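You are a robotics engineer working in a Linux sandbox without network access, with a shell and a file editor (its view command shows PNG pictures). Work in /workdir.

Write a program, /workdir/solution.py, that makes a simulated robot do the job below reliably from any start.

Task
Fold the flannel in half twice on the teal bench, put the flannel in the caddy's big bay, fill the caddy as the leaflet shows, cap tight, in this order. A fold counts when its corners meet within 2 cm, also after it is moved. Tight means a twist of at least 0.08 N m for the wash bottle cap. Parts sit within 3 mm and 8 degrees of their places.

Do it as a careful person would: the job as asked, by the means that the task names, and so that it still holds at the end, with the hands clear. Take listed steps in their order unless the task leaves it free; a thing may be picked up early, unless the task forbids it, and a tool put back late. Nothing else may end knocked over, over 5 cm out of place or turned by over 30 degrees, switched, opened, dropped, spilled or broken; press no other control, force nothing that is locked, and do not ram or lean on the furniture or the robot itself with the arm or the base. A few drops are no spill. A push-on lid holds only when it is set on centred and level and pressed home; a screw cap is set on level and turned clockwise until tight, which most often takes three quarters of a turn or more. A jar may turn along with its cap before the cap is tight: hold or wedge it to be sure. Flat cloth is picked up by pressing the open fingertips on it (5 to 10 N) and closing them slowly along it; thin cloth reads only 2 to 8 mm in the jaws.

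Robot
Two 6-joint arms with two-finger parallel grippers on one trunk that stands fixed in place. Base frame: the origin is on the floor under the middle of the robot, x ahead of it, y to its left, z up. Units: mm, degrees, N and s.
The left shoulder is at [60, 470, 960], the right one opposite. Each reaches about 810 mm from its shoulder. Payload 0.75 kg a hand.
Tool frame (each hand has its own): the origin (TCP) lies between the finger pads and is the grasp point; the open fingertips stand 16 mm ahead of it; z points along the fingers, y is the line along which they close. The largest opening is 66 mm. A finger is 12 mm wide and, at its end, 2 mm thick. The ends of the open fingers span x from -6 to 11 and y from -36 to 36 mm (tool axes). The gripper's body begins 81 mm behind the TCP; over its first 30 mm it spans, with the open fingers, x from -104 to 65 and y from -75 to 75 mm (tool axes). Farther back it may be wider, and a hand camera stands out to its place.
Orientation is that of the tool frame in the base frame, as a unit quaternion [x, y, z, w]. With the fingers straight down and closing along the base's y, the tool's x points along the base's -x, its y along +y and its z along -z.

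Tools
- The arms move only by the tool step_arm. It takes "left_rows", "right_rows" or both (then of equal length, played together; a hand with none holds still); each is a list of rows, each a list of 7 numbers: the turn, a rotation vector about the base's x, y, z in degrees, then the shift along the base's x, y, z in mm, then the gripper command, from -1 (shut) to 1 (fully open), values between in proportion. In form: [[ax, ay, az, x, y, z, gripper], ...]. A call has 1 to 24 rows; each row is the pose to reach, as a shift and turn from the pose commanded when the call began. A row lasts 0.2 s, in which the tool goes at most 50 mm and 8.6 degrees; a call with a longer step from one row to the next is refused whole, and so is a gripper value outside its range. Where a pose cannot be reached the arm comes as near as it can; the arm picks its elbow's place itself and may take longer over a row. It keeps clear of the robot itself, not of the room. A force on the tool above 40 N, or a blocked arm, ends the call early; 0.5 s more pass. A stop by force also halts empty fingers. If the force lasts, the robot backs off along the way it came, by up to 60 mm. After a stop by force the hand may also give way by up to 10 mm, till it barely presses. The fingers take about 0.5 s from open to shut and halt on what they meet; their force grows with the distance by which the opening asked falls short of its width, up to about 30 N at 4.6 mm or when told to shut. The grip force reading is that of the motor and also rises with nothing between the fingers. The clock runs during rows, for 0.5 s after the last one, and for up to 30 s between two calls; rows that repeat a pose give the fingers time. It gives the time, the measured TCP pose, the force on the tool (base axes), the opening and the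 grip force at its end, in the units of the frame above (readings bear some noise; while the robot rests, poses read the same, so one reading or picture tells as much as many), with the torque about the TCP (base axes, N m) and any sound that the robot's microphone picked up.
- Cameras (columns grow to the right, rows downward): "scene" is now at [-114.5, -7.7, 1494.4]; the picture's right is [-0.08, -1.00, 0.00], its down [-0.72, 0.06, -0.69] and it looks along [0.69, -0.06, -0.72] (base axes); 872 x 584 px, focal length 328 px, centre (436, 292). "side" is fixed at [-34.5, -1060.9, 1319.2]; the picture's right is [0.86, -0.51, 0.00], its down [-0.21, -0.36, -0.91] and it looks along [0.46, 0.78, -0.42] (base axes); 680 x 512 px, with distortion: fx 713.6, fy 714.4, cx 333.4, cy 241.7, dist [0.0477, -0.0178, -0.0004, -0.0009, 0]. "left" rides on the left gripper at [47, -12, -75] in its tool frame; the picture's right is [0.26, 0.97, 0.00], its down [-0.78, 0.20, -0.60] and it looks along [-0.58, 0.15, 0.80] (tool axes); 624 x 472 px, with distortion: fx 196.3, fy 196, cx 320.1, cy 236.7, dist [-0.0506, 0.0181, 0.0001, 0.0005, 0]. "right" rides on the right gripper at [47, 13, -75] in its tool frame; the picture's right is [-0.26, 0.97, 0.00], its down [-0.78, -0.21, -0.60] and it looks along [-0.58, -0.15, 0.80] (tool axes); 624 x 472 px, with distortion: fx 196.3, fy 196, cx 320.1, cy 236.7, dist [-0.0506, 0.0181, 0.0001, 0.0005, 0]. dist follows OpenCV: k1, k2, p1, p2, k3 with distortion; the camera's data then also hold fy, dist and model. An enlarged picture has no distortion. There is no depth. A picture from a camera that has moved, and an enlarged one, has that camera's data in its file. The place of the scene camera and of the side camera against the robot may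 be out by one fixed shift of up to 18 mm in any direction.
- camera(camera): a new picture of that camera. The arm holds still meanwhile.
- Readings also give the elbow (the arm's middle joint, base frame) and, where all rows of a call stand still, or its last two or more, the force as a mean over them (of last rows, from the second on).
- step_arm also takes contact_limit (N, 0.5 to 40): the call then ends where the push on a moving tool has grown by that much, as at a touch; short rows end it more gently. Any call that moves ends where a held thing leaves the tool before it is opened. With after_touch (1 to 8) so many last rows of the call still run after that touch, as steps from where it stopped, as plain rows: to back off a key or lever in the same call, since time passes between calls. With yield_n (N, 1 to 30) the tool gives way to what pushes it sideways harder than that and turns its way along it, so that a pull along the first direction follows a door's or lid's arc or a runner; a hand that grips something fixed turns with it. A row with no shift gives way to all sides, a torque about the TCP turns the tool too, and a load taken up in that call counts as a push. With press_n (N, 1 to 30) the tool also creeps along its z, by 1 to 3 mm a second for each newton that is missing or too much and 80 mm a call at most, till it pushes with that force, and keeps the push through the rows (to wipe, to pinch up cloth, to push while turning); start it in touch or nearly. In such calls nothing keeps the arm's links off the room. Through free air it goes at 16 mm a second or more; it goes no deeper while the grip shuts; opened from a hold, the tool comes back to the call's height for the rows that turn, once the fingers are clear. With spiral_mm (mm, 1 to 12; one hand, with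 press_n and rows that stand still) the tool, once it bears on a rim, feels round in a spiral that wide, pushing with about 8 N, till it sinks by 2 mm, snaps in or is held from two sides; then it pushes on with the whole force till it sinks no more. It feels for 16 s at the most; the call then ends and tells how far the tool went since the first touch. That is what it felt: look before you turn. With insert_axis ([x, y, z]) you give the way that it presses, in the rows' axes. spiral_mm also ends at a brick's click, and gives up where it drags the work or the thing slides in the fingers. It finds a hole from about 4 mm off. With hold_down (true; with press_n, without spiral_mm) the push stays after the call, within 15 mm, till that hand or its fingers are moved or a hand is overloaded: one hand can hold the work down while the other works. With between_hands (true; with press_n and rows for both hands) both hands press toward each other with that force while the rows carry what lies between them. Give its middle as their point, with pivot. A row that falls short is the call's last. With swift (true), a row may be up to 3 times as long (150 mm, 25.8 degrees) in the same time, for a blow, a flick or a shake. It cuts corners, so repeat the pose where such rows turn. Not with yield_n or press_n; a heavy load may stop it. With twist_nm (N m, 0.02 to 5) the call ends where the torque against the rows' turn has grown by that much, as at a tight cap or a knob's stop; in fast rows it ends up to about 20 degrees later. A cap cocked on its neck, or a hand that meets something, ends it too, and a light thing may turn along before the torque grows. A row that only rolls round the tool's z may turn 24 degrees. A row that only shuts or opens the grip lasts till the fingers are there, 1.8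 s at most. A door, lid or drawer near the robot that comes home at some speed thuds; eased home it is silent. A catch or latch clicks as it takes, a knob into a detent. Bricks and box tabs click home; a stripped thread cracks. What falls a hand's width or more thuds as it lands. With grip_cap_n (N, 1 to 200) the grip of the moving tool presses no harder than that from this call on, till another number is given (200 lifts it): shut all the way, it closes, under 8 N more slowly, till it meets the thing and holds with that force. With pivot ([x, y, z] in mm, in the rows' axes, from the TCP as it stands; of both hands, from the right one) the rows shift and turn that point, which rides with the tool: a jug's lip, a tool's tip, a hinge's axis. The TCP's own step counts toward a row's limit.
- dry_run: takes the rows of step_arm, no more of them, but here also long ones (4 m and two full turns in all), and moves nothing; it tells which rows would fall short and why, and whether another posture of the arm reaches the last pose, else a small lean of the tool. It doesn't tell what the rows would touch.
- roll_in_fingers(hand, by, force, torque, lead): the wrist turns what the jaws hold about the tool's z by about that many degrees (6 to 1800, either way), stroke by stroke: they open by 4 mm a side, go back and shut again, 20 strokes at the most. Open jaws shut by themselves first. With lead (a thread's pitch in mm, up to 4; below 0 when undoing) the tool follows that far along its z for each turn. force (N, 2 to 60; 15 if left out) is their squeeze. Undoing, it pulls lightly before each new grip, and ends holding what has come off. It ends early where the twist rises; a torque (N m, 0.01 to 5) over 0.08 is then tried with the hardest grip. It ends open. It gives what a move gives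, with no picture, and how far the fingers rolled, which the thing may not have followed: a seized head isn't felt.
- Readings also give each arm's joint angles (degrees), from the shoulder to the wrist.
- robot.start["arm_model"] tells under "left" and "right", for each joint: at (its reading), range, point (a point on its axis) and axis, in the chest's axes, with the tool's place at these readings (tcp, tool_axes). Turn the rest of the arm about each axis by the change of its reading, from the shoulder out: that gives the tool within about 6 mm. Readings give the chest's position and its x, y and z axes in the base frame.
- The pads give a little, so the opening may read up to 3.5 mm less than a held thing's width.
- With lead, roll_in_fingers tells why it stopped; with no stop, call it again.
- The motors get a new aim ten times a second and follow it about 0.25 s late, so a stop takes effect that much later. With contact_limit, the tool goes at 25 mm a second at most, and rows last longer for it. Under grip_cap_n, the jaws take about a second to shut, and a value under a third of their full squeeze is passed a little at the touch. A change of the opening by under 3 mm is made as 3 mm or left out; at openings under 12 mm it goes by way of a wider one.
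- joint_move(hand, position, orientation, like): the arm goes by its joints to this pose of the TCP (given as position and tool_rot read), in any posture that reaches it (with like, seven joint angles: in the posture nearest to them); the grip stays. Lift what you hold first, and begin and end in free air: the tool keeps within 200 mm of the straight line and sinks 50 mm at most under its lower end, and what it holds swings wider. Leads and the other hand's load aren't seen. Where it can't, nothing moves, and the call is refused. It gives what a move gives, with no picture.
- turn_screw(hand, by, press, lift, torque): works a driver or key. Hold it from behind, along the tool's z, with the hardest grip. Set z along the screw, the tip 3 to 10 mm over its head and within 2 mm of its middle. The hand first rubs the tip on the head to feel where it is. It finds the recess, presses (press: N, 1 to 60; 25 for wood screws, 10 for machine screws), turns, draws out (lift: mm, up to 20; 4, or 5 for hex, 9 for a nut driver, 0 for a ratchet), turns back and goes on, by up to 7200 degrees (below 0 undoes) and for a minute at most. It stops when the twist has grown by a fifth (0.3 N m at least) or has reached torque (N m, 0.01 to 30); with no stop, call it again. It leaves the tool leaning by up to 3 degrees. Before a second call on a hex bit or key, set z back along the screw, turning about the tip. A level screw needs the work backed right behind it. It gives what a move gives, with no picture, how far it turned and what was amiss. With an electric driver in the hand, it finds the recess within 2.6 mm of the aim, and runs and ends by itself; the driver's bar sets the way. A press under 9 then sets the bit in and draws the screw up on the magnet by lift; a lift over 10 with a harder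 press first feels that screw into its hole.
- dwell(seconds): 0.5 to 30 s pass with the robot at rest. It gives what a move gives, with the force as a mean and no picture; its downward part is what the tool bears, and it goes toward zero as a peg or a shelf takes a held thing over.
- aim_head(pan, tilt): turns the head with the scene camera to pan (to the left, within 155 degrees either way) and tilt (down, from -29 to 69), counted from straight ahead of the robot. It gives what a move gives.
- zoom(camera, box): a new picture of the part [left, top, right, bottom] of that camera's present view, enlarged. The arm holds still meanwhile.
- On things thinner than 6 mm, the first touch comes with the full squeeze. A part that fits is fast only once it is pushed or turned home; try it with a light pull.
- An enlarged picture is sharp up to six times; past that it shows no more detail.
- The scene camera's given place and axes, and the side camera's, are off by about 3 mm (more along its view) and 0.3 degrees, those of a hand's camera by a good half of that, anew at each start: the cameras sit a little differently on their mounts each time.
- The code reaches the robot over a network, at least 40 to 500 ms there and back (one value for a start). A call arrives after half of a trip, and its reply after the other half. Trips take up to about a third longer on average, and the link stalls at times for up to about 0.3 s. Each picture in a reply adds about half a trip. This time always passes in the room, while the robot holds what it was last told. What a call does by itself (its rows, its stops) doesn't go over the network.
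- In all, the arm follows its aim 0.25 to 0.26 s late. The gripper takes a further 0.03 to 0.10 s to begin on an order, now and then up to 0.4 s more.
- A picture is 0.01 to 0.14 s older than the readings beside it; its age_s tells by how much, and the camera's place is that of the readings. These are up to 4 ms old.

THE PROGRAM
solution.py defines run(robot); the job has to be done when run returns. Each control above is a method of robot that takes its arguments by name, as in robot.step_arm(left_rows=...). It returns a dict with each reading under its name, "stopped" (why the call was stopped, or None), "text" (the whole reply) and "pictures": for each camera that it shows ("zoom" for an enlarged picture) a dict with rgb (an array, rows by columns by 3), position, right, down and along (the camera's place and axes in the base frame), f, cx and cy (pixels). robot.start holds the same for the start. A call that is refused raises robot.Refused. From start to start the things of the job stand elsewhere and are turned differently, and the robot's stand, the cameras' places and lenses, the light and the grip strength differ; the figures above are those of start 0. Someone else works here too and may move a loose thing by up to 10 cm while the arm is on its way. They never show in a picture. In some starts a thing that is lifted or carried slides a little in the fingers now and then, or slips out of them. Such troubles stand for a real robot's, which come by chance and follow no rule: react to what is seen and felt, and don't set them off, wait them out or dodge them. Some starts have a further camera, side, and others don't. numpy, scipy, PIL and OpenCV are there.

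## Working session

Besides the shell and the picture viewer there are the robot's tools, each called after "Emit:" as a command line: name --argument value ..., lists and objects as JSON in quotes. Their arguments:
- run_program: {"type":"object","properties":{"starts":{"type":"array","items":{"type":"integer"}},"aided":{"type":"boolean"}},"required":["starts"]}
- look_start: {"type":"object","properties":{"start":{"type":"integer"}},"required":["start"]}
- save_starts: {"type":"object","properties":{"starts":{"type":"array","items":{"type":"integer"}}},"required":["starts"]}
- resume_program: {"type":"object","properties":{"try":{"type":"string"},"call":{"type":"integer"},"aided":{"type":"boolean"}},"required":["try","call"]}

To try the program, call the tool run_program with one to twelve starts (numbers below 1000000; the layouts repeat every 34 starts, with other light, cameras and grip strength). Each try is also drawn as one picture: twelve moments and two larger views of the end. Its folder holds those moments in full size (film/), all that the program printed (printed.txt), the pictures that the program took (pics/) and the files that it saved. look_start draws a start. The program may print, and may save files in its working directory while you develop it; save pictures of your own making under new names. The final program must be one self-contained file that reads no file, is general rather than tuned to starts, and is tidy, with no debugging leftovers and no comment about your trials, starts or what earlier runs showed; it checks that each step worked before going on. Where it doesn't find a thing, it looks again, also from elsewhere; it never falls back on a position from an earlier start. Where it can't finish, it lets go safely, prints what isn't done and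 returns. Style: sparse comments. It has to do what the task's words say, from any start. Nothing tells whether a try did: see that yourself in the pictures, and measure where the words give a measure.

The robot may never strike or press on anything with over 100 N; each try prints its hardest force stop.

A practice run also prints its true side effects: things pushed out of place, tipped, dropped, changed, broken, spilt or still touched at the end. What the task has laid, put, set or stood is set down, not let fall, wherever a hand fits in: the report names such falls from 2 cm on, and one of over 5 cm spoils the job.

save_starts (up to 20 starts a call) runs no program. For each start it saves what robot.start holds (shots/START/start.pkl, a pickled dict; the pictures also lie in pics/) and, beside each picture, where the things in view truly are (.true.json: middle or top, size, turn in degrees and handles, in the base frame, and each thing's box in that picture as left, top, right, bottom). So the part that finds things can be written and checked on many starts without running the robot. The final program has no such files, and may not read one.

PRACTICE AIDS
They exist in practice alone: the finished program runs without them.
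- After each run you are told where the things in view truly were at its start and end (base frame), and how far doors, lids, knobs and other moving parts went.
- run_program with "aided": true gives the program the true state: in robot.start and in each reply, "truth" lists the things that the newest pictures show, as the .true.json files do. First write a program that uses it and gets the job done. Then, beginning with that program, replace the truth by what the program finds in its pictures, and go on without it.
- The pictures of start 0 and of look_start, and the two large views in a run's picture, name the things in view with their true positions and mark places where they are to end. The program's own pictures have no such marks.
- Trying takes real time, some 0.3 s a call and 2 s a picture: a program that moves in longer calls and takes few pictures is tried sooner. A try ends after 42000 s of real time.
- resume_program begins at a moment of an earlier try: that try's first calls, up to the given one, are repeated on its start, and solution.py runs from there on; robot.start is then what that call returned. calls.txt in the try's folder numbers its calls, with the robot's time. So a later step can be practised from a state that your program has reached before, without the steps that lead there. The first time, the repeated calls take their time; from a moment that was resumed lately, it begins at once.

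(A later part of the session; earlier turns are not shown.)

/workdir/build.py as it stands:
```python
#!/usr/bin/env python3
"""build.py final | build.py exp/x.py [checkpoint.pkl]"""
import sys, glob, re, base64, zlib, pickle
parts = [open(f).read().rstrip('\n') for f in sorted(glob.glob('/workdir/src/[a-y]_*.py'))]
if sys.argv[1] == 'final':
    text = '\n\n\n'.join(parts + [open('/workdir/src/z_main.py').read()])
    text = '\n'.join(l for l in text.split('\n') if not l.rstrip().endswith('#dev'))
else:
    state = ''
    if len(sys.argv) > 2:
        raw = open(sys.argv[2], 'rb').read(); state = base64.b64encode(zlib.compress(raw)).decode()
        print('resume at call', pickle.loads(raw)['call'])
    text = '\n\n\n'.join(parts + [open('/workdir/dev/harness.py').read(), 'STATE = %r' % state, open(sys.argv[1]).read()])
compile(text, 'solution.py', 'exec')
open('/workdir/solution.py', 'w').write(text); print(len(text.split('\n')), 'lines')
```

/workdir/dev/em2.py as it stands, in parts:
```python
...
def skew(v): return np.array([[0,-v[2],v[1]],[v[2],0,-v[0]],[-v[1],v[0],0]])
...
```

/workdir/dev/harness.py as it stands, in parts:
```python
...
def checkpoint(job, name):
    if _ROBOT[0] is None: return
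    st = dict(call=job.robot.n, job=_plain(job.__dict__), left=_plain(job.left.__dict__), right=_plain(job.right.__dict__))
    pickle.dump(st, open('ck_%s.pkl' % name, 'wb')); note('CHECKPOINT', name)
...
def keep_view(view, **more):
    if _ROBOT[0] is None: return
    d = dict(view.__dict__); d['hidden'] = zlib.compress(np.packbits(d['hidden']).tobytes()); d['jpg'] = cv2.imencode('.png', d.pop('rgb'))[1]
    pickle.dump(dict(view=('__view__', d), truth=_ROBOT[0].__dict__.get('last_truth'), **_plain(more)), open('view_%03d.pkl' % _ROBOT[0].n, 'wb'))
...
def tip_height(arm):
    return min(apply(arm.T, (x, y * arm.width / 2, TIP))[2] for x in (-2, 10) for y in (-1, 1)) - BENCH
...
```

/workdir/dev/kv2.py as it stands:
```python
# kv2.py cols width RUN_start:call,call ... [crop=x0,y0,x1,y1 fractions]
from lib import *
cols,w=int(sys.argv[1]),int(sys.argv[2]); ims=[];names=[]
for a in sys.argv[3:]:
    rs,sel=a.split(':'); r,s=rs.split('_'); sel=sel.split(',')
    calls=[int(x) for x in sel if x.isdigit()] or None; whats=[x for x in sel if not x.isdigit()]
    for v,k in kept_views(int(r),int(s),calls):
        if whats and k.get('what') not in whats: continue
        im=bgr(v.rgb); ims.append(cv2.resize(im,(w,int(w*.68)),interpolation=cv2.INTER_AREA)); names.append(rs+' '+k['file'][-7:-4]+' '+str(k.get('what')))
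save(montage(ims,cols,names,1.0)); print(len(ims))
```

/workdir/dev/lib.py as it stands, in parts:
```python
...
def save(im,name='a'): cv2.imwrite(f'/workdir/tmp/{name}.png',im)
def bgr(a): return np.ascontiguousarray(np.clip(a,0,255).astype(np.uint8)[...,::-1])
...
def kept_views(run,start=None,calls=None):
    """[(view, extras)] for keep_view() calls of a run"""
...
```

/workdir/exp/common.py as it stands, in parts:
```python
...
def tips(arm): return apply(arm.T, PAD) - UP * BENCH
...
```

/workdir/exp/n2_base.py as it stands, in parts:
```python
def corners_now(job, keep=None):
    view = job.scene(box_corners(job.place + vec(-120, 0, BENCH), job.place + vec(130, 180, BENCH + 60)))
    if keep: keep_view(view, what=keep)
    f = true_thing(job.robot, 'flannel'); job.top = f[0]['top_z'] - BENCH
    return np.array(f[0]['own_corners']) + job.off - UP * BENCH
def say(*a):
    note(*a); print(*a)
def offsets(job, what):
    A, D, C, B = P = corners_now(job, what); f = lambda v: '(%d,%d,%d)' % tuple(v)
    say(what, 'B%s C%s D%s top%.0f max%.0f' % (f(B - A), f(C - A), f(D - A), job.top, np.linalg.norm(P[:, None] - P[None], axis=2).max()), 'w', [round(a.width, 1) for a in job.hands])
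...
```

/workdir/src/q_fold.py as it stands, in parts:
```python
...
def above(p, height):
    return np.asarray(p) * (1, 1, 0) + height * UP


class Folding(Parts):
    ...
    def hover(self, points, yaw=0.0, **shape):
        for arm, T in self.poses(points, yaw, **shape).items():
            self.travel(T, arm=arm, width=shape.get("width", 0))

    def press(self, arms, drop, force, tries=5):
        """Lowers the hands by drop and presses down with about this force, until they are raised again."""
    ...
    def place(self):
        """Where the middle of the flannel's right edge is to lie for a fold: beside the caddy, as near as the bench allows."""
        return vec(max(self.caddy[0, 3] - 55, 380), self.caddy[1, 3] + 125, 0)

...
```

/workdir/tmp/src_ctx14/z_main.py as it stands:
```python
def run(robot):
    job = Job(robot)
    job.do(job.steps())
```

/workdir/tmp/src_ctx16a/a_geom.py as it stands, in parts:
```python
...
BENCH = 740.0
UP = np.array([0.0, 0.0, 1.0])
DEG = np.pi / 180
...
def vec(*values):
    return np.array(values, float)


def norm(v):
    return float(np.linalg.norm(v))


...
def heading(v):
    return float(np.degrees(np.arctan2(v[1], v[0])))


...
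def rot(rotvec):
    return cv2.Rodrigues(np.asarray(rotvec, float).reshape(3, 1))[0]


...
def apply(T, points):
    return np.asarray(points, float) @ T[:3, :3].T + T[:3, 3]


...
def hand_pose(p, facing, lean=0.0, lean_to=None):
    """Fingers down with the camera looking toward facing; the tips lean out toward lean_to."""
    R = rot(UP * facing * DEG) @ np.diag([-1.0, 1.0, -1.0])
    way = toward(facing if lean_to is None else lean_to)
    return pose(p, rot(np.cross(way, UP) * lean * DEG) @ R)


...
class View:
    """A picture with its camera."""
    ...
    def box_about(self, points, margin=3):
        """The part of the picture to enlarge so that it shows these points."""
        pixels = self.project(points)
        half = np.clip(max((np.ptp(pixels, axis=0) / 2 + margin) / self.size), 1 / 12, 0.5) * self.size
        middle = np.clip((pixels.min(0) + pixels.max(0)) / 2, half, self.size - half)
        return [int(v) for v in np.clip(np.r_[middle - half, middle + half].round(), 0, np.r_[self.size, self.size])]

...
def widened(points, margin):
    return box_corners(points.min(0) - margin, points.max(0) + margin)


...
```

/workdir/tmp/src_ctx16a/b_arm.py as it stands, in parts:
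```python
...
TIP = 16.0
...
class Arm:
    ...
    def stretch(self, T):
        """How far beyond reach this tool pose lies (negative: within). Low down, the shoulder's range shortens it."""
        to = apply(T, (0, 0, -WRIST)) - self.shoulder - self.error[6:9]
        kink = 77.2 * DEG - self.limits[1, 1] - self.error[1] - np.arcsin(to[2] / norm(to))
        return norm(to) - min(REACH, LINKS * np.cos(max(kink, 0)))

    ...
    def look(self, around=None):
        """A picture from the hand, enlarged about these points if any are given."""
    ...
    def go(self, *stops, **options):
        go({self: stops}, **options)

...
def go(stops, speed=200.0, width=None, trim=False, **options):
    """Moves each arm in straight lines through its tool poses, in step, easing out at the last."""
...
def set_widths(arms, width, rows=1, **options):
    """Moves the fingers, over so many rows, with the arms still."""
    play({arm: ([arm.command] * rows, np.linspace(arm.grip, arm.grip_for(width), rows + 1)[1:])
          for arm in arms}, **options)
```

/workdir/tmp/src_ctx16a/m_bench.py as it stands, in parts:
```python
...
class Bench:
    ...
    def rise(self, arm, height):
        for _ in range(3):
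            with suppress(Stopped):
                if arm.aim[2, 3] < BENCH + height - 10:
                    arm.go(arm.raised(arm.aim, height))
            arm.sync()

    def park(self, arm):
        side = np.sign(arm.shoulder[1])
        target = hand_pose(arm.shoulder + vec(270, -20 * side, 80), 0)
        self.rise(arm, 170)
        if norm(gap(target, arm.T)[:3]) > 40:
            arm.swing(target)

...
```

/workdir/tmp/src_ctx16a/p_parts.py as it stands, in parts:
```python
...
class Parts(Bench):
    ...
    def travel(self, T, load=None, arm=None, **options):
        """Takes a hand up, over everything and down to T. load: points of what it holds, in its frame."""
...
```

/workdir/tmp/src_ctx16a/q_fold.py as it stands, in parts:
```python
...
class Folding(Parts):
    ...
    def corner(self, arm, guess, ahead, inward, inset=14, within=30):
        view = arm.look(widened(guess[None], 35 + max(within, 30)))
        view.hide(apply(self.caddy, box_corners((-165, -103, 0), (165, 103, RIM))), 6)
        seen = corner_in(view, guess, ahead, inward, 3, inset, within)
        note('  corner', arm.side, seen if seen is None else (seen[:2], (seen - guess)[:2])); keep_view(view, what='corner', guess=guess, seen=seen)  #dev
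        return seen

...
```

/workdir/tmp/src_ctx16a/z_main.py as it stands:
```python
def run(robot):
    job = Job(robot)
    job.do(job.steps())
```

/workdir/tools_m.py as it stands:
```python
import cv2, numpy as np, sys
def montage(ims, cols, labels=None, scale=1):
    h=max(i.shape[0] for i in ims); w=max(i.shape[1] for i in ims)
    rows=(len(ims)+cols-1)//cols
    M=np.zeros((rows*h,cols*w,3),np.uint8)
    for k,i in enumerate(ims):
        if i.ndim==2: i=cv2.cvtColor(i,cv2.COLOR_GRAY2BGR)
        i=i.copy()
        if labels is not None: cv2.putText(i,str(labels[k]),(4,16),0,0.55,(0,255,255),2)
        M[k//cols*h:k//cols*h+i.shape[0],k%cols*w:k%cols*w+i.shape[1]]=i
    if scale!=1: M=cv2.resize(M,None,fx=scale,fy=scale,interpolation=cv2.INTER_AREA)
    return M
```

Emit:
run_program --starts '[5,24,22,28]' --aided true

```text
start 5: the program ran to its end; ended at 244 s after 123 calls; force stops 0; side effects: none; picture: runs/123_start5/film.png
truly, at the start (base frame, mm): flannel middle [511.0, 173.0, 741.0], its own corners [[325.0, 294.0, 741.0], [388.0, -1.0, 741.0], [686.0, 56.0, 741.0], [624.0, 352.0, 743.0]], 100% lying open; teal bench top [670.0, -20.0, 740.0], turned -90.0 degrees; caddy's big bay top [601.0, -170.0, 748.0], turned -90.0 degrees; velvet record brush middle [376.0, -417.0, 758.0], turned 109.0 degrees; record wash bottle middle [774.0, -379.0, 780.0], turned -127.0 degrees; record weight middle [617.0, -405.0, 758.0], turned -59.0 degrees; spindle adapter middle [705.0, -390.0, 749.0], turned -115.0 degrees; spindle adapter middle [484.0, -492.0, 749.0], turned -58.0 degrees; stylus brush middle [503.0, -429.0, 760.0], turned -48.0 degrees; wash bottle cap middle [541.0, -359.0, 749.0], turned -131.0 degrees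; record care caddy middle [535.0, -170.0, 761.0], turned -90.0 degrees
truly, at the end (base frame, mm): flannel middle [502.0, 39.0, 746.0], its own corners [[447.0, 124.0, 741.0], [434.0, 117.0, 744.0], [433.0, 117.0, 742.0], [434.0, 107.0, 741.0]], 27% lying open; teal bench top [670.0, -20.0, 740.0], turned -90.0 degrees; caddy's big bay top [601.0, -170.0, 748.0], turned -90.0 degrees; velvet record brush middle [376.0, -417.0, 758.0], turned 109.0 degrees; record wash bottle middle [774.0, -379.0, 780.0], turned -127.0 degrees; record weight middle [617.0, -405.0, 758.0], turned -59.0 degrees; spindle adapter middle [705.0, -390.0, 749.0], turned -115.0 degrees; spindle adapter middle [484.0, -492.0, 749.0], turned -58.0 degrees; stylus brush middle [503.0, -429.0, 760.0], turned -48.0 degrees; wash bottle cap middle [541.0, -359.0, 749.0], turned -131.0 degrees; brush stand middle [645.0, -335.0, 749.0], turned -180.0 degrees; record care caddy middle [535.0, -170.0, 761.0], turned -90.0 degrees

start 24: the program ran to its end; ended at 215 s after 116 calls; force stops 0; side effects: none; picture: runs/123_start24/film.png
truly, at the start (base frame, mm): flannel middle [406.0, 283.0, 741.0], its own corners [[210.0, 385.0, 741.0], [301.0, 98.0, 741.0], [592.0, 184.0, 741.0], [501.0, 472.0, 743.0]], 100% lying open; teal bench top [520.0, 80.0, 740.0], turned -90.0 degrees; caddy's big bay top [451.0, -70.0, 748.0], turned -90.0 degrees; velvet record brush middle [486.0, -302.0, 758.0], turned -178.0 degrees; record wash bottle middle [569.0, -226.0, 780.0], turned 74.0 degrees; record weight middle [655.0, -370.0, 758.0], turned -44.0 degrees; spindle adapter middle [381.0, -317.0, 749.0], turned 168.0 degrees; spindle adapter middle [318.0, -422.0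, 749.0], turned -52.0 degrees; stylus brush middle [253.0, -250.0, 760.0], turned -116.0 degrees; wash bottle cap middle [305.0, -262.0, 749.0], turned 152.0 degrees; record care caddy middle [385.0, -70.0, 761.0], turned -90.0 degrees; leaflet middle [716.0, 76.0, 873.0], turned -98.0 degrees; brush stand middle [495.0, -235.0, 749.0], turned 180.0 degrees
truly, at the end (base frame, mm): flannel middle [404.0, 130.0, 747.0], its own corners [[346.0, 206.0, 741.0], [318.0, 195.0, 743.0], [318.0, 191.0, 742.0], [325.0, 187.0, 741.0]], 27% lying open; teal bench top [520.0, 80.0, 740.0], turned -90.0 degrees; caddy's big bay top [451.0, -70.0, 748.0], turned -90.0 degrees; velvet record brush middle [486.0, -302.0, 758.0], turned -178.0 degrees; record wash bottle middle [569.0, -226.0, 780.0], turned 74.0 degrees; record weight middle [655.0, -370.0, 758.0], turned -44.0 degrees; spindle adapter middle [381.0, -317.0, 749.0], turned 168.0 degrees; spindle adapter middle [318.0, -422.0, 749.0], turned -52.0 degrees; stylus brush middle [253.0, -250.0, 760.0], turned -116.0 degrees; wash bottle cap middle [305.0, -262.0, 749.0], turned 152.0 degrees; brush stand middle [495.0, -235.0, 749.0], turned 180.0 degrees

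start 22: the program ran to its end; ended at 274 s after 137 calls; force stops 0; side effects: none; picture: runs/123_start22/film.png
truly, at the start (base frame, mm): flannel middle [457.0, 353.0, 741.0], its own corners [[275.0, 479.0, 741.0], [329.0, 183.0, 741.0], [629.0, 231.0, 741.0], [575.0, 528.0, 743.0]], 100% lying open; teal bench top [570.0, 130.0, 740.0], turned -90.0 degrees; caddy's big bay top [501.0, -20.0, 748.0], turned -90.0 degrees; velvet record brush middle [435.0, -164.0, 758.0], turned -8.0 degrees; record wash bottle middle [445.0, -243.0, 780.0], turned -81.0 degrees; record weight middle [620.0, -204.0, 758.0], turned 111.0 degrees; spindle adapter middle [417.0, -315.0, 749.0], turned 29.0 degrees; spindle adapter middle [609.0, -391.0, 749.0], turned 157.0 degrees; stylus brush middle [498.0, -343.0, 760.0], turned 39.0 degrees; wash bottle cap middle [339.0, -261.0, 749.0], turned 100.0 degrees; record care caddy middle [435.0, -20.0, 761.0], turned -90.0 degrees; brush stand middle [545.0, -185.0, 749.0], turned 180.0 degrees
truly, at the end (base frame, mm): flannel middle [356.0, 190.0, 747.0], its own corners [[304.0, 264.0, 741.0], [285.0, 261.0, 744.0], [281.0, 262.0, 742.0], [290.0, 265.0, 742.0]], 26% lying open; teal bench top [570.0, 130.0, 740.0], turned -90.0 degrees; caddy's big bay top [501.0, -20.0, 748.0], turned -90.0 degrees; velvet record brush middle [435.0, -164.0, 758.0], turned -8.0 degrees; record wash bottle middle [445.0, -243.0, 780.0], turned -81.0 degrees; record weight middle [620.0, -204.0, 758.0], turned 111.0 degrees; spindle adapter middle [417.0, -315.0, 749.0], turned 29.0 degrees; spindle adapter middle [609.0, -391.0, 749.0], turned 157.0 degrees; stylus brush middle [498.0, -343.0, 760.0],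 turned 39.0 degrees; wash bottle cap middle [339.0, -261.0, 749.0], turned 100.0 degrees; brush stand middle [545.0, -185.0, 749.0], turned 180.0 degrees

start 28: the program ran to its end; ended at 187 s after 100 calls; force stops 0; side effects: none; picture: runs/123_start28/film.png
truly, at the start (base frame, mm): flannel middle [492.0, 115.0, 741.0], its own corners [[315.0, 249.0, 741.0], [357.0, -50.0, 741.0], [658.0, -14.0, 741.0], [617.0, 285.0, 743.0]], 100% lying open; teal bench top [620.0, -20.0, 740.0], turned -90.0 degrees; caddy's big bay top [551.0, -170.0, 748.0], turned -90.0 degrees; velvet record brush middle [347.0, -338.0, 758.0], turned -91.0 degrees; record wash bottle middle [290.0, -314.0, 780.0], turned -92.0 degrees; record weight middle [469.0, -522.0, 758.0], turned 115.0 degrees; spindle adapter middle [569.0, -467.0, 749.0], turned 72.0 degrees; spindle adapter middle [639.0, -419.0, 749.0], turned 13.0 degrees; stylus brush middle [496.0, -316.0, 760.0], turned 131.0 degrees; wash bottle cap middle [448.0, -422.0, 749.0], turned 84.0 degrees; record care caddy middle [485.0, -170.0, 761.0], turned -90.0 degrees; brush stand middle [595.0, -335.0, 749.0], turned -180.0 degrees
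truly, at the end (base frame, mm): flannel middle [458.0, 31.0, 746.0], its own corners [[394.0, 114.0, 741.0], [372.0, 91.0, 742.0], [376.0, 90.0, 741.0], [387.0, 97.0, 743.0]], 28% lying open; teal bench top [620.0, -20.0, 740.0], turned -90.0 degrees; caddy's big bay top [551.0, -170.0, 748.0], turned -90.0 degrees; velvet record brush middle [347.0, -338.0, 758.0], turned -91.0 degrees; record wash bottle middle [290.0, -314.0, 780.0], turned -92.0 degrees; record weight middle [469.0, -522.0, 758.0], turned 115.0 degrees; spindle adapter middle [569.0, -467.0, 749.0], turned 72.0 degrees; spindle adapter middle [639.0, -419.0, 749.0], turned 13.0 degrees; stylus brush middle [496.0, -316.0, 760.0], turned 131.0 degrees; wash bottle cap middle [448.0, -422.0, 749.0], turned 84.0 degrees; brush stand middle [595.0, -335.0, 749.0], turned -180.0 degrees; record care caddy middle [485.0, -170.0, 761.0], turned -90.0 degrees
```

```bash
cd /workdir/dev && python3 fs.py 123_5 123_24 123_22 123_28; python3 kv2.py 4 440 123_5:pinched,lifted 123_24:pinched,lifted 123_22:pinched,lifted 123_28:pinched,lifted
```

```text
== 123_5 slid L 4.25 R 0.75 p 268/265 wL 6.80 [-42.3, 44.0] wR 2.20 [-42.3, 41.5] 
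  60 lifted B-A(6,-3,7) C-D(12,-3,-3) top182 
  69 flannel B-A(10,-3,-2) C-D(2,-2,-1) top14 slid 
  83 flannel B-A(-3,-10,-2) C-D(-2,-2,-1) top14 L 3.00 R -0.50 !STOPPED stopped in row 4 (right hand): the held thing left the tool; t g 265/268 h[np.float64(2.6), np.float64(-0.1)] [-3, -2] p 270/274 wL 7.10 [-42.5, 49.5] wR 2.20 [-50.2, None] L None g 236/240 h[np.float64(2.6)] [-3] p 232/235 wL 6.20 [-30.8, 34.8] 
  112 lifted B(-5,-11,0) C(-8,-9,0) D(-12,-9,3) top184 max15 
  123 flannel B(-13,-17,0) C(-14,-7,1) D(-13,-7,3) top25 max21
== 123_24 slid L 3.25 R 0.50 p 262/267 wL 2.20 [-39.5, 43.5] wR 1.90 [-40.7, 42.5] 
  63 lifted B-A(6,-3,6) C-D(16,-3,-2) top185 
  72 flannel B-A(12,-2,-2) C-D(2,-1,-1) top15 slid 
  87 flannel B-A(-2,-12,-2) C-D(-2,-3,-1) top14 L 2.75 R -1.50 !STOPPED stopped in row 4 (right hand): the held thing left the tool; t g 269/269 h[np.float64(2.1), np.float64(-0.1)] [-2, -2] p 270/271 wL 6.80 [-45.0, 46.3] wR 2.80 [-47.0, None] 
  105 lifted B(-3,-7,-6) C(-17,-18,-6) D(-17,-15,-2) top181 max25 
  116 flannel B(-21,-19,0) C(-28,-15,1) D(-28,-11,2) top27 max32
== 123_22 towe towe slid L 2.25 R 0.50 p 261/266 wL 2.20 [-40.0, 44.2] wR 1.80 [-41.5, 41.0] 
  79 lifted B-A(7,-3,8) C-D(5,0,-4) top177 
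  88 flannel B-A(11,-3,-2) C-D(5,-3,0) top15 towe 
  96 flannel B-A(10,-3,-2) C-D(5,-2,0) top15 slid 
  109 flannel B-A(-3,-9,-2) C-D(-2,-7,-1) top15 L 0.75 R 1.25 g 259/262 h[np.float64(3.0), np.float64(0.2)] [-2, 0] p 260/263 wL 3.60 [-37.2, 50.2] wR 1.80 [None, 35.8] 
  128 lifted B(3,-16,-3) C(-21,-15,-5) D(-23,-10,10) top177 max30 
  137 flannel B(-14,1,1) C(-23,-2,1) D(-19,-3,3) top26 max23
== 123_28 L 3.75 R 0.50 p 263/267 wL 2.10 [-38.5, 48.3] wR 2.10 [-40.7, 42.2] 
  48 lifted B-A(7,-5,7) C-D(4,7,-5) top178 
  57 flannel B-A(11,-3,-2) C-D(3,-3,-1) top14 slid 
  71 flannel B-A(-4,-11,-2) C-D(-3,-4,-1) top14 L 3.00 R -0.50 !STOPPED stopped in row 4 (right hand): the held thing left the tool; t g 267/271 h[np.float64(3.2), np.float64(0.0)] [-2, -4] p 266/269 wL 3.10 [-41.7, 47.0] wR 2.80 [-49.0, 50.2] 
  89 lifted B(-6,-15,-2) C(-24,-29,-9) D(-37,-21,-1) top177 max43 
  100 flannel B(-7,-17,2) C(-18,-24,0) D(-22,-23,1) top30 max32
17
```

```bash
cd /workdir/dev && python3 kv2.py 4 470 123_24:63,72,100,101,102,103,105,116 123_28:84,85,86,87,89,100 123_22:128,137
```

```text
14
```

View /workdir/tmp/a.png

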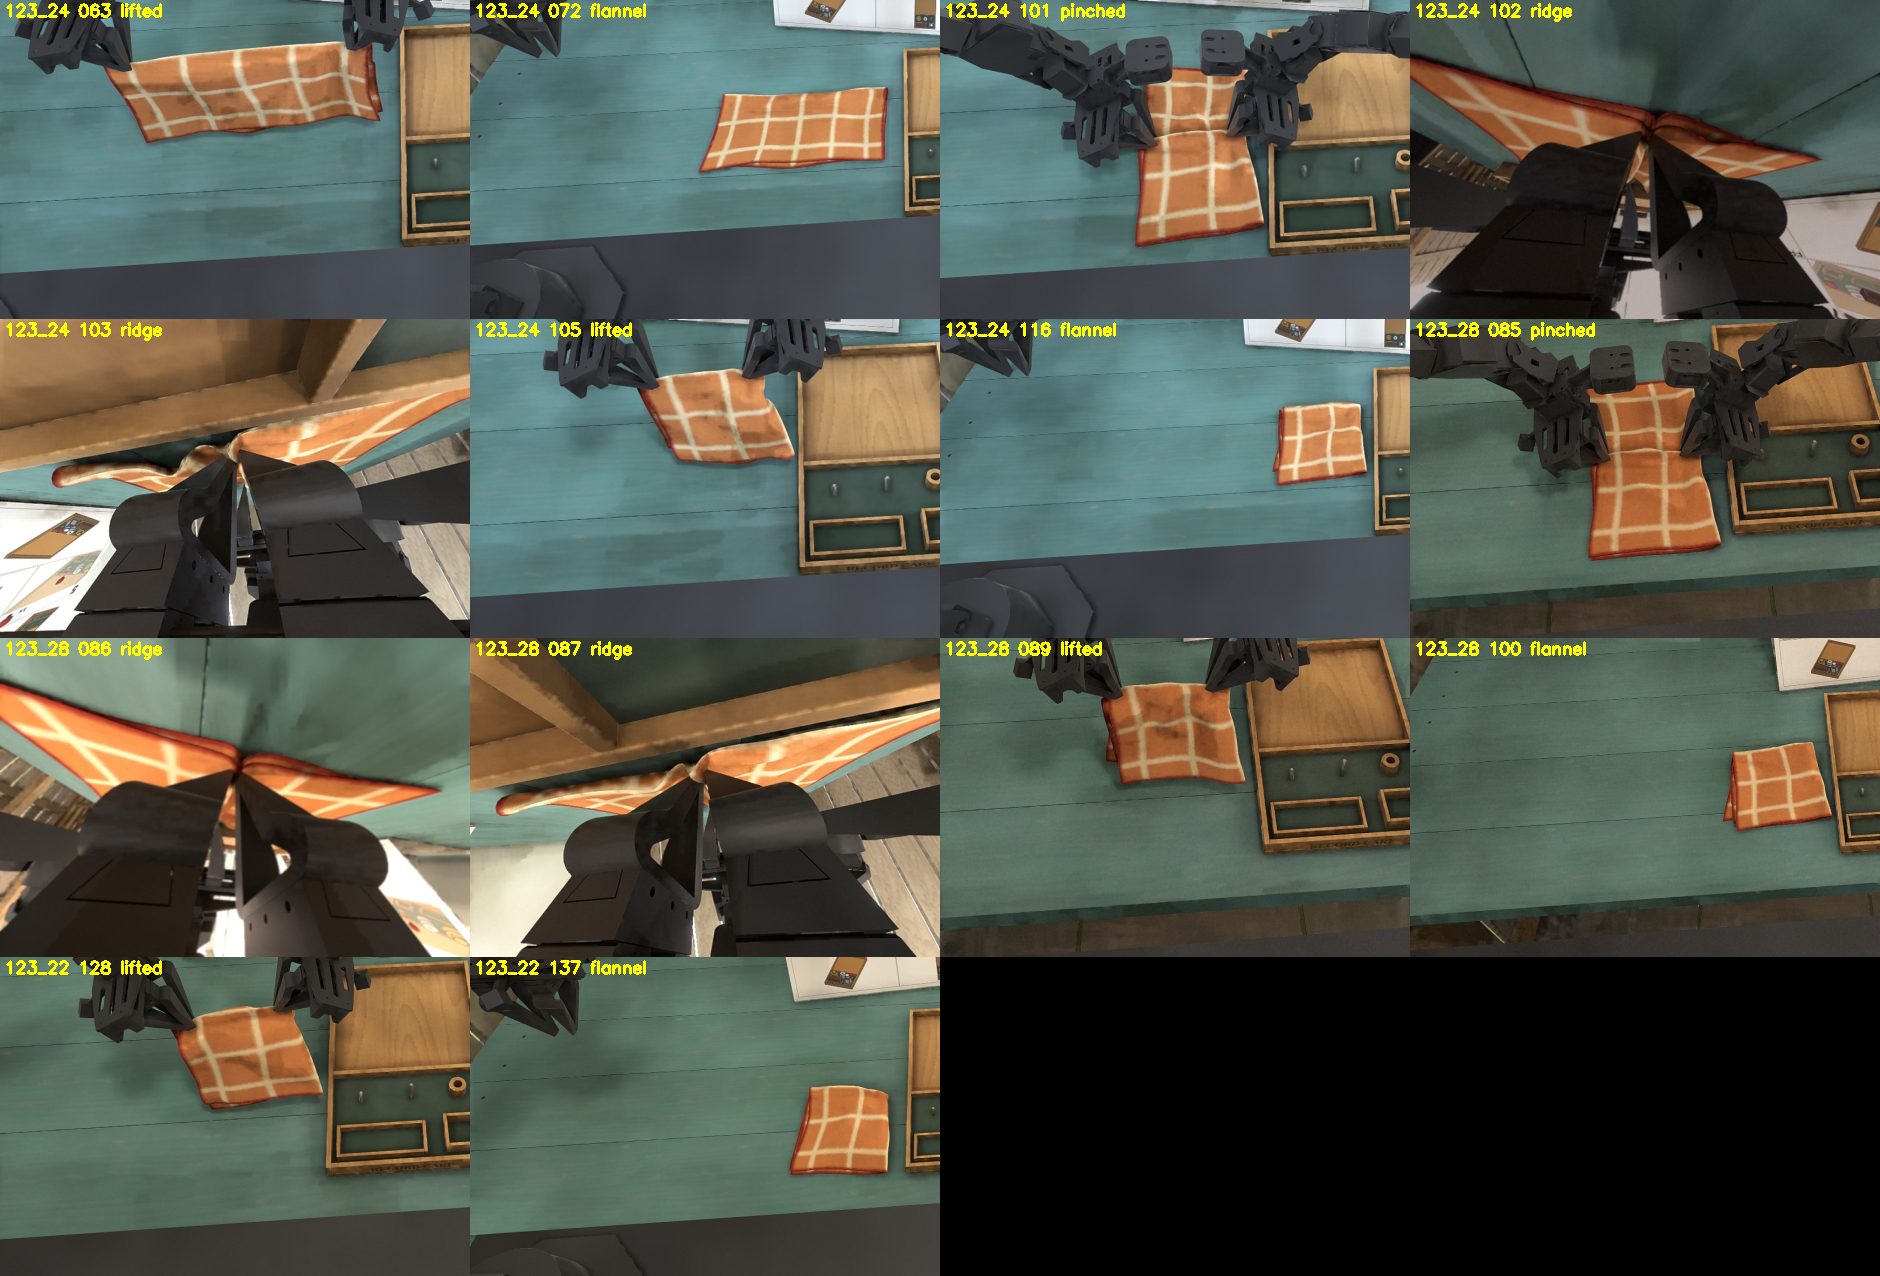

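```bash
cd /workdir
cat > exp/n4_base.py <<'EOF'
def side_view(job, p):
    try:
        wide = View(job.robot.camera(camera='side')['pictures']['side'])
        keep_view(View(job.robot.zoom(camera='side', box=wide.box_about(widened(p[None], 90)))['pictures']['zoom']), what='side')
    except job.robot.Refused: pass
def nose_view(job, p):
    """L camera from the left, low"""
    arm = job.left
    job.travel(hand_pose(above(p + vec(-20, 120, 0), BENCH + 45), -90, 45), arm=arm, width=66)
    keep_view(arm.look(widened(above(p + vec(-55, 0, 0), BENCH + 8)[None], 70)), what='nose')
class Lay:
    def __init__(s, job, x=None):
        s.job = job; tips = {a: apply(a.aim, (4, 0, TIP)) for a in job.hands}
        s.apart = norm(tips[job.left] - tips[job.right]); s.y = job.place[1] + 32
        s.x = tips[job.right][0] + 168 if x is None else x
    def at(s, back, height):
        return {s.job.left: vec(s.x - back, s.y + s.apart, height), s.job.right: vec(s.x - back, s.y, height)}
    def mv(s, stops, speed, **shape):
        poses = [s.job.poses(s.at(b, h), 0, dip=d, **shape) for b, h, d in stops]
        go({arm: [P[arm] for P in poses] for arm in s.job.hands}, speed=speed, width=shape.get('width'))
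EOF
cat > /tmp/v.py <<'EOF'
def experiment(self):
    L = Lay(self); offsets(self, 'hung')
    L.mv([(168, 155, -25)], 80)
    L.mv([(153, 138, -30), (103, 108, -35), (55, 64, -40), (14, 18, -40), (0, 8, -40)], 80); offsets(self, 'down')
    say([(round(a.stretch(a.aim)), a.aim[:3, 2], round(tip_height(a))) for a in self.hands])
    set_widths(self.hands, 14, 2); offsets(self, 'open')
    L.mv([(-25, 30, -35), (-25, 70, 0)], 60, width=14)
    offsets(self, 'laid'); self.park(self.right); nose_view(self, L.at(0, 0)[self.left]); self.rise(self.left, 80)
    checkpoint(self, 'fold2')
    self.hover(L.at(2, 45))
    L.mv([(0, 26, 0), (-14, 8, 0)], 30, width=0); self.press(self.hands, 4, 4, 1); offsets(self, 'ironed')
    L.mv([(-14, 60, 0)], 60); offsets(self, 'after'); self.park(self.right); nose_view(self, L.at(0, 0)[self.left])
EOF
cat exp/n2_base.py exp/n4_base.py /tmp/v.py > exp/n4.py && ./build.py exp/n4.py runs/123_start24/ck_hung2.pkl
```

```text
resume at call 106
2286 lines
```

Emit:
resume_program --try "123_start24" --call 106 --aided true

```text
start 24: the program ran to its end; ended at 241 s after 26 calls; force stops 0; side effects: none; picture: runs/124_start24/film.png
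truly, at the start (base frame, mm): flannel middle [406.0, 283.0, 741.0], its own corners [[210.0, 385.0, 741.0], [301.0, 98.0, 741.0], [592.0, 184.0, 741.0], [501.0, 472.0, 743.0]], 100% lying open; teal bench top [520.0, 80.0, 740.0], turned -90.0 degrees; caddy's big bay top [451.0, -70.0, 748.0], turned -90.0 degrees; velvet record brush middle [486.0, -302.0, 758.0], turned -178.0 degrees; record wash bottle middle [569.0, -226.0, 780.0], turned 74.0 degrees; record weight middle [655.0, -370.0, 758.0], turned -44.0 degrees; spindle adapter middle [381.0, -317.0, 749.0], turned 168.0 degrees; spindle adapter middle [318.0, -422.0, 749.0], turned -52.0 degrees; stylus brush middle [253.0, -250.0, 760.0], turned -116.0 degrees; wash bottle cap middle [305.0, -262.0, 749.0], turned 152.0 degrees; record care caddy middle [385.0, -70.0, 761.0], turned -90.0 degrees; leaflet middle [716.0, 76.0, 873.0], turned -98.0 degrees; brush stand middle [495.0, -235.0, 749.0], turned 180.0 degrees
truly, at the end (base frame, mm): flannel middle [446.0, 111.0, 746.0], its own corners [[391.0, 193.0, 741.0], [364.0, 174.0, 743.0], [360.0, 167.0, 741.0], [367.0, 175.0, 741.0]], 28% lying open; teal bench top [520.0, 80.0, 740.0], turned -90.0 degrees; caddy's big bay top [451.0, -70.0, 748.0], turned -90.0 degrees; velvet record brush middle [486.0, -302.0, 758.0], turned -178.0 degrees; record wash bottle middle [569.0, -226.0, 780.0], turned 74.0 degrees; record weight middle [655.0, -370.0, 758.0], turned -44.0 degrees; spindle adapter middle [381.0, -317.0, 749.0], turned 168.0 degrees; spindle adapter middle [318.0, -422.0, 749.0], turned -52.0 degrees; stylus brush middle [253.0, -250.0, 760.0], turned -116.0 degrees; wash bottle cap middle [305.0, -262.0, 749.0], turned 152.0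 degrees; leaflet middle [716.0, 76.0, 873.0], turned -98.0 degrees; record care caddy middle [385.0, -70.0, 761.0], turned -90.0 degrees; brush stand middle [495.0, -235.0, 749.0], turned 180.0 degrees
hung B(-6,-5,-5) C(-24,-15,-5) D(-24,-11,-1) top177 max29 w [6.8, 2.8]
down B(-22,-16,1) C(-29,-24,0) D(-25,-18,2) top31 max38 w [3.4, 3.1]
[(-30, array([-0.58, -0.44, -0.69]), 6), (-8, array([ 0.01,  0.62, -0.79]), 9)]
open B(-26,-17,0) C(-33,-25,0) D(-28,-19,2) top26 max41 w [13.9, 14.3]
laid B(-24,-17,0) C(-31,-26,0) D(-28,-19,2) top86 max40 w [13.9, 14.3]
ironed B(-24,-18,0) C(-31,-26,0) D(-27,-19,2) top29 max40 w [0.0, 0.0]
after B(-24,-18,0) C(-31,-26,0) D(-27,-19,2) top29 max40 w [0.0, 0.0]
```

```bash
cd /workdir/dev && python3 kv2.py 3 620 124_24:hung,down,open,laid,nose
```

```text
6
```

View /workdir/tmp/a.png

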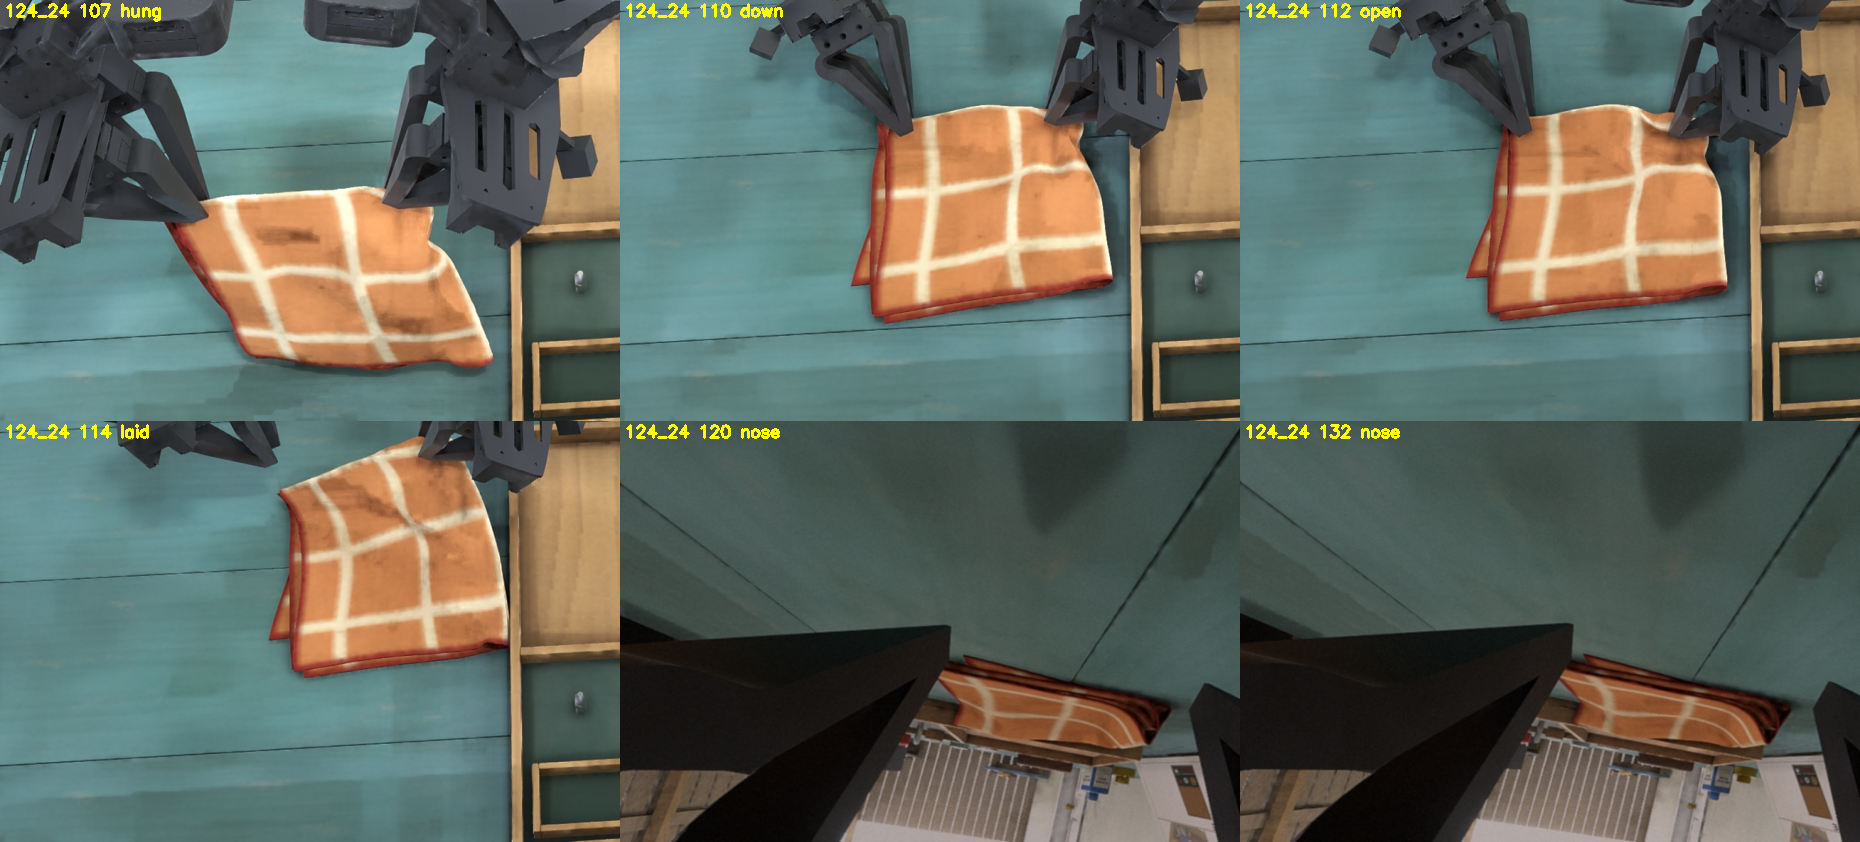

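```bash
cd /workdir
cat >> exp/n4_base.py <<'EOF'
def rel(job, what, yaw):
    P = corners_now(job, what); A, D, C, B = P @ rot(UP * yaw * DEG); f = lambda v: '(%d,%d,%d)' % tuple(v)
    say(what, 'B%s C%s D%s top%.0f max%.0f' % (f(B - A), f(C - A), f(D - A), job.top, np.linalg.norm(P[:, None] - P[None], axis=2).max()), 'w', *['%.1f' % a.width for a in job.hands])
PATH = [(168, 155, 90), (153, 138, 88), (103, 108, 75), (55, 64, 55), (14, 20, 20), (0, 9, 0)]
def slant(L, phi, psi, stops, speed=80, **shape):
    job = L.job; turn = rot(UP * psi * DEG); poses = []
    for back, h, theta in stops:
        s, th = np.sin(phi * DEG), theta * DEG
        way = turn @ vec(-s * np.cos(th), np.cos(phi * DEG), -s * np.sin(th))
        up = -way[2] * L.apart
        R = vec(L.x, L.y, 0) + turn @ vec(-back, 0, h) + max(up, 0) * UP * 1.1 - turn @ vec(max(up, 0) * 0.6, 0, 0)
        poses.append(job.poses({job.left: R + way * L.apart, job.right: R}, heading(way) - 90, share=38 + np.degrees(np.arcsin(way[2])), **shape))
    go({arm: [P[arm] for P in poses] for arm in job.hands}, speed=speed, width=shape.get('width'))
EOF
cat > /tmp/v.py <<'EOF'
def experiment(self):
    L = Lay(self); L.x += 25
    for phi, psi in ((25, -10), (0, 0), (40, -15), (-20, 5)):
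        slant(L, phi, psi, [(168, 170, 90)]); rel(self, 'hung%d' % phi, psi)
        slant(L, phi, psi, PATH); rel(self, 'down%d' % phi, phi + psi)
        slant(L, phi, psi, [(30, 60, 45), (90, 130, 80), (150, 170, 90)])
EOF
cat exp/n2_base.py exp/n4_base.py /tmp/v.py > exp/n5.py && ./build.py exp/n5.py runs/123_start24/ck_hung2.pkl
```

```text
resume at call 106
2293 lines
```

Emit:
resume_program --try "123_start24" --call 106 --aided true

```text
start 24: the program ran to its end; ended at 245 s after 21 calls; force stops 0; side effects: polishing cloth is still touched; picture: runs/125_start24/film.png
truly, at the start (base frame, mm): flannel middle [406.0, 283.0, 741.0], its own corners [[210.0, 385.0, 741.0], [301.0, 98.0, 741.0], [592.0, 184.0, 741.0], [501.0, 472.0, 743.0]], 100% lying open; teal bench top [520.0, 80.0, 740.0], turned -90.0 degrees; caddy's big bay top [451.0, -70.0, 748.0], turned -90.0 degrees; velvet record brush middle [486.0, -302.0, 758.0], turned -178.0 degrees; record wash bottle middle [569.0, -226.0, 780.0], turned 74.0 degrees; record weight middle [655.0, -370.0, 758.0], turned -44.0 degrees; spindle adapter middle [381.0, -317.0, 749.0], turned 168.0 degrees; spindle adapter middle [318.0, -422.0, 749.0], turned -52.0 degrees; stylus brush middle [253.0, -250.0, 760.0], turned -116.0 degrees; wash bottle cap middle [305.0, -262.0, 749.0], turned 152.0 degrees; record care caddy middle [385.0, -70.0, 761.0], turned -90.0 degrees; leaflet middle [716.0, 76.0, 873.0], turned -98.0 degrees; brush stand middle [495.0, -235.0, 749.0], turned 180.0 degrees
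truly, at the end (base frame, mm): flannel middle [324.0, 126.0, 872.0], its own corners [[330.0, 209.0, 813.0], [326.0, 196.0, 815.0], [327.0, 195.0, 807.0], [326.0, 205.0, 810.0]], 9% lying open; teal bench top [520.0, 80.0, 740.0], turned -90.0 degrees; caddy's big bay top [451.0, -70.0, 748.0], turned -90.0 degrees; velvet record brush middle [486.0, -302.0, 758.0], turned -178.0 degrees; record wash bottle middle [569.0, -226.0, 780.0], turned 74.0 degrees; record weight middle [655.0, -370.0, 758.0], turned -44.0 degrees; spindle adapter middle [381.0, -317.0, 749.0], turned 168.0 degrees; spindle adapter middle [318.0, -422.0, 749.0], turned -52.0 degrees; stylus brush middle [253.0, -250.0, 760.0], turned -116.0 degrees; wash bottle cap middle [305.0, -262.0, 749.0], turned 152.0 degrees; record care caddy middle [385.0, -70.0, 761.0], turned -90.0 degrees; brush stand middle [495.0, -235.0, 749.0], turned 180.0 degrees; leaflet middle [716.0, 76.0, 873.0], turned -98.0 degrees
hung25 B(-19,-8,-7) C(-39,-18,-1) D(-41,-11,-1) top227 max43 w 3.7 2.8
down25 B(-37,-19,0) C(-49,-18,0) D(-49,-8,2) top30 max53 w 3.7 2.8
hung0 B(-29,1,-5) C(-29,-6,-6) D(-31,0,-1) top190 max31 w 3.7 2.8
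down0 B(-23,-9,0) C(-27,-11,1) D(-26,-5,2) top30 max29 w 3.7 3.1
hung40 B(-28,-18,-10) C(-63,-24,3) D(-66,-19,2) top248 max69 w 3.7 2.8
down40 B(-51,-10,2) C(-56,-6,4) D(-51,-10,5) top36 max57 w 3.7 2.8
hung-20 B(-5,0,-2) C(-4,-9,-5) D(-7,-7,4) top215 max12 w 3.7 2.8
down-20 B(-20,-14,1) C(-27,-23,1) D(-27,-16,3) top31 max37 w 3.7 3.1
```

```bash
cd /workdir/dev && cat > /tmp/z.py <<'EOF'
from lib import *
ims=[]
for v,k in kept_views(124,24,[120]):
    im=bgr(v.rgb); h,w=im.shape[:2]; print(im.shape)
    ims.append(cv2.resize(cv2.rotate(im[int(h*.5):int(h*.85),int(w*.48):int(w*.93)],cv2.ROTATE_180),None,fx=4,fy=4,interpolation=cv2.INTER_CUBIC))
save(np.clip(ims[0]*1.6,0,255).astype(np.uint8))
EOF
python3 - < /tmp/z.py
```

```text
(471, 624, 3)
```

View /workdir/tmp/a.png

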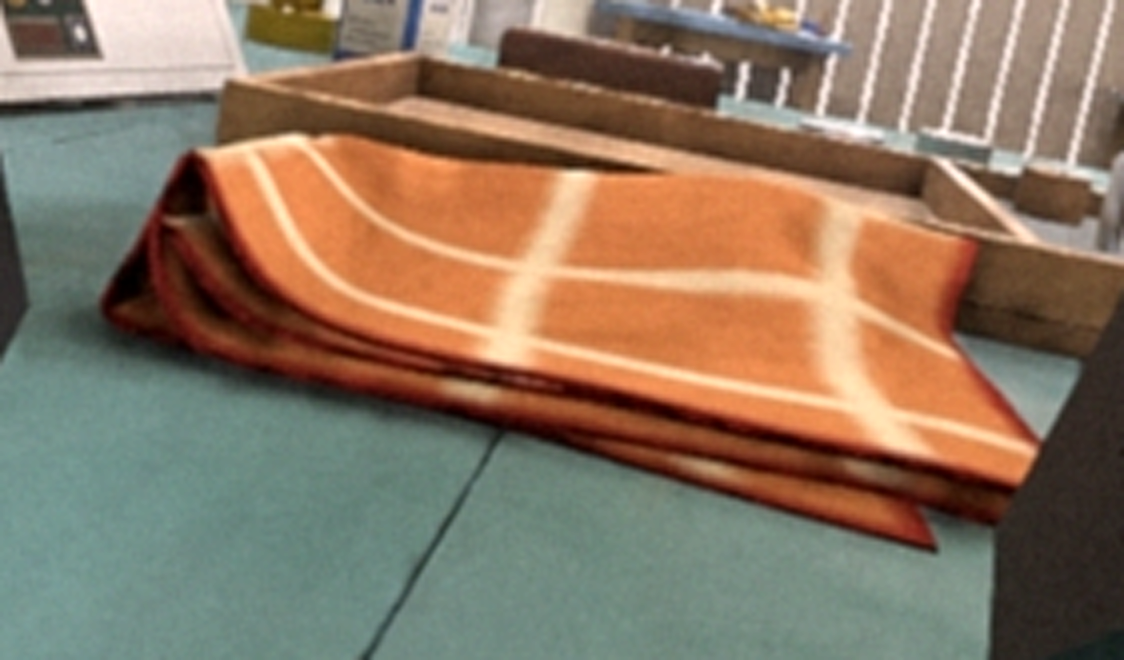

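```bash
cd /workdir
grep -n -A22 'def lay\|lifted' exp/m5.py | head -70; grep -n -A24 'def fold_first\|def fold(' tmp/src_ctx16a/q_fold.py | head -50; grep TRUE runs/113_start62/notes.txt | cut -c1-150 | tail -9
```

```text
13:def layers(job, view, what):
14-    keep_view(view, what=what)
15-    A, D, C, B = np.array(true_thing(job.robot, 'flannel')[0]['own_corners'])
16-    note('  LAYERS', what, 'bottom %.0f top %.0f' % (norm(A - D), norm(B - C)), 'A-B', A - B, 'D-C', D - C, 'top', true_thing(job.robot, 'flannel')[0]['top_z'] - BENCH, 'w', job.left.width, job.right.width, job.left.value('wrist_force')[2], job.right.value('wrist_force')[2])
17-
18-def experiment(job):
19-    view, outline = job.flannel()
20-    L, R = job.hands
21-    yaw, c = outline.yaw, outline.corners
22-    ahead = toward(yaw)
23-    local = apply(inv(outline.T), outline.points)
24-    across = local[np.abs(local[:, 0]) < 22, 1]
25-    mids = {L: apply(outline.T, (0, across.max() - 26, 3)), R: apply(outline.T, (0, across.min() + 24, 3))}
26-    mids = {a: line_near(view, m, ahead, 25) for a, m in mids.items()}
27-    width = WIDTH
28-    look = lambda what: cloth_note(job, job.scene(widened(outline.corners, 40)), what)
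29-    at = lambda h: {arm: above(m - ahead * width / 2, h) for arm, m in mids.items()}
30-    job.hover(at(30), yaw, width=width)
31-    job.move([at(14)], 40, yaw, True, width=width)
32-    for a in job.hands:
33-        v = a.look(widened(mids[a][None], 40)); m = line_near(v, mids[a], ahead, 14); keep_view(v, what='line', seen=m)
34-        mids[a] = m
35-    job.move([at(10)], 40, yaw, True, width=width)
--
48:    checkpoint(job, 'lifted')
49:    look('lifted')
50-    at = lambda dx, h: {a: above(m + toward(0) * dx, h) for a, m in mids.items()}
51-    job.move([at(115, 155)], 80, yaw, dip=15)
52:    look('lifted')
53-    job.move([at(100, 143), at(45, 118)], 90, yaw, dip=15)
54-    look('half')
55-    job.move([at(-10, 70)], 70, yaw, dip=20)
56-    look('half')
57-    job.move([at(-65, 12)], 70, yaw, dip=25)
58-    look('half')
59-    set_widths(job.hands, 20, 2)
60-    job.move([at(-75, 25), at(-60, 70)], 60, yaw, dip=15, width=20)
61-    job.flannel()
62-    checkpoint(job, 'fold2')
[80 176s]    TRUE flannel [[601, -23, 1], [298, -28, 1], [296, -29, 3], [597, -18, 4]] top 16.00 AB 7 DC 3 max 305
[97 205s]    TRUE lifted [[450, -35, 16], [431, -16, 17], [428, -16, 20], [455, -21, 23]] top 171.00 AB 16 DC 4 max 29
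[99 208s]    TRUE lifted [[568, -28, 9], [553, -17, 12], [548, -18, 14], [574, -14, 20]] top 165.00 AB 19 DC 5 max 27
[101 211s]    TRUE half [[552, -31, 1], [544, -10, 1], [531, -17, 1], [549, -19, 3]] top 128.00 AB 13 DC 15 max 25
[103 214s]    TRUE half [[547, -30, 1], [539, -9, 1], [526, -17, 1], [543, -19, 6]] top 80.00 AB 13 DC 15 max 25
[105 216s]    TRUE half [[526, -28, 1], [523, -7, 1], [513, -13, 1], [521, -17, 7]] top 24.00 AB 13 DC 12 max 21
[112 233s]    TRUE flannel [[527, -28, 1], [523, -7, 1], [513, -13, 1], [522, -18, 6]] top 23.00 AB 12 DC 12 max 21
```

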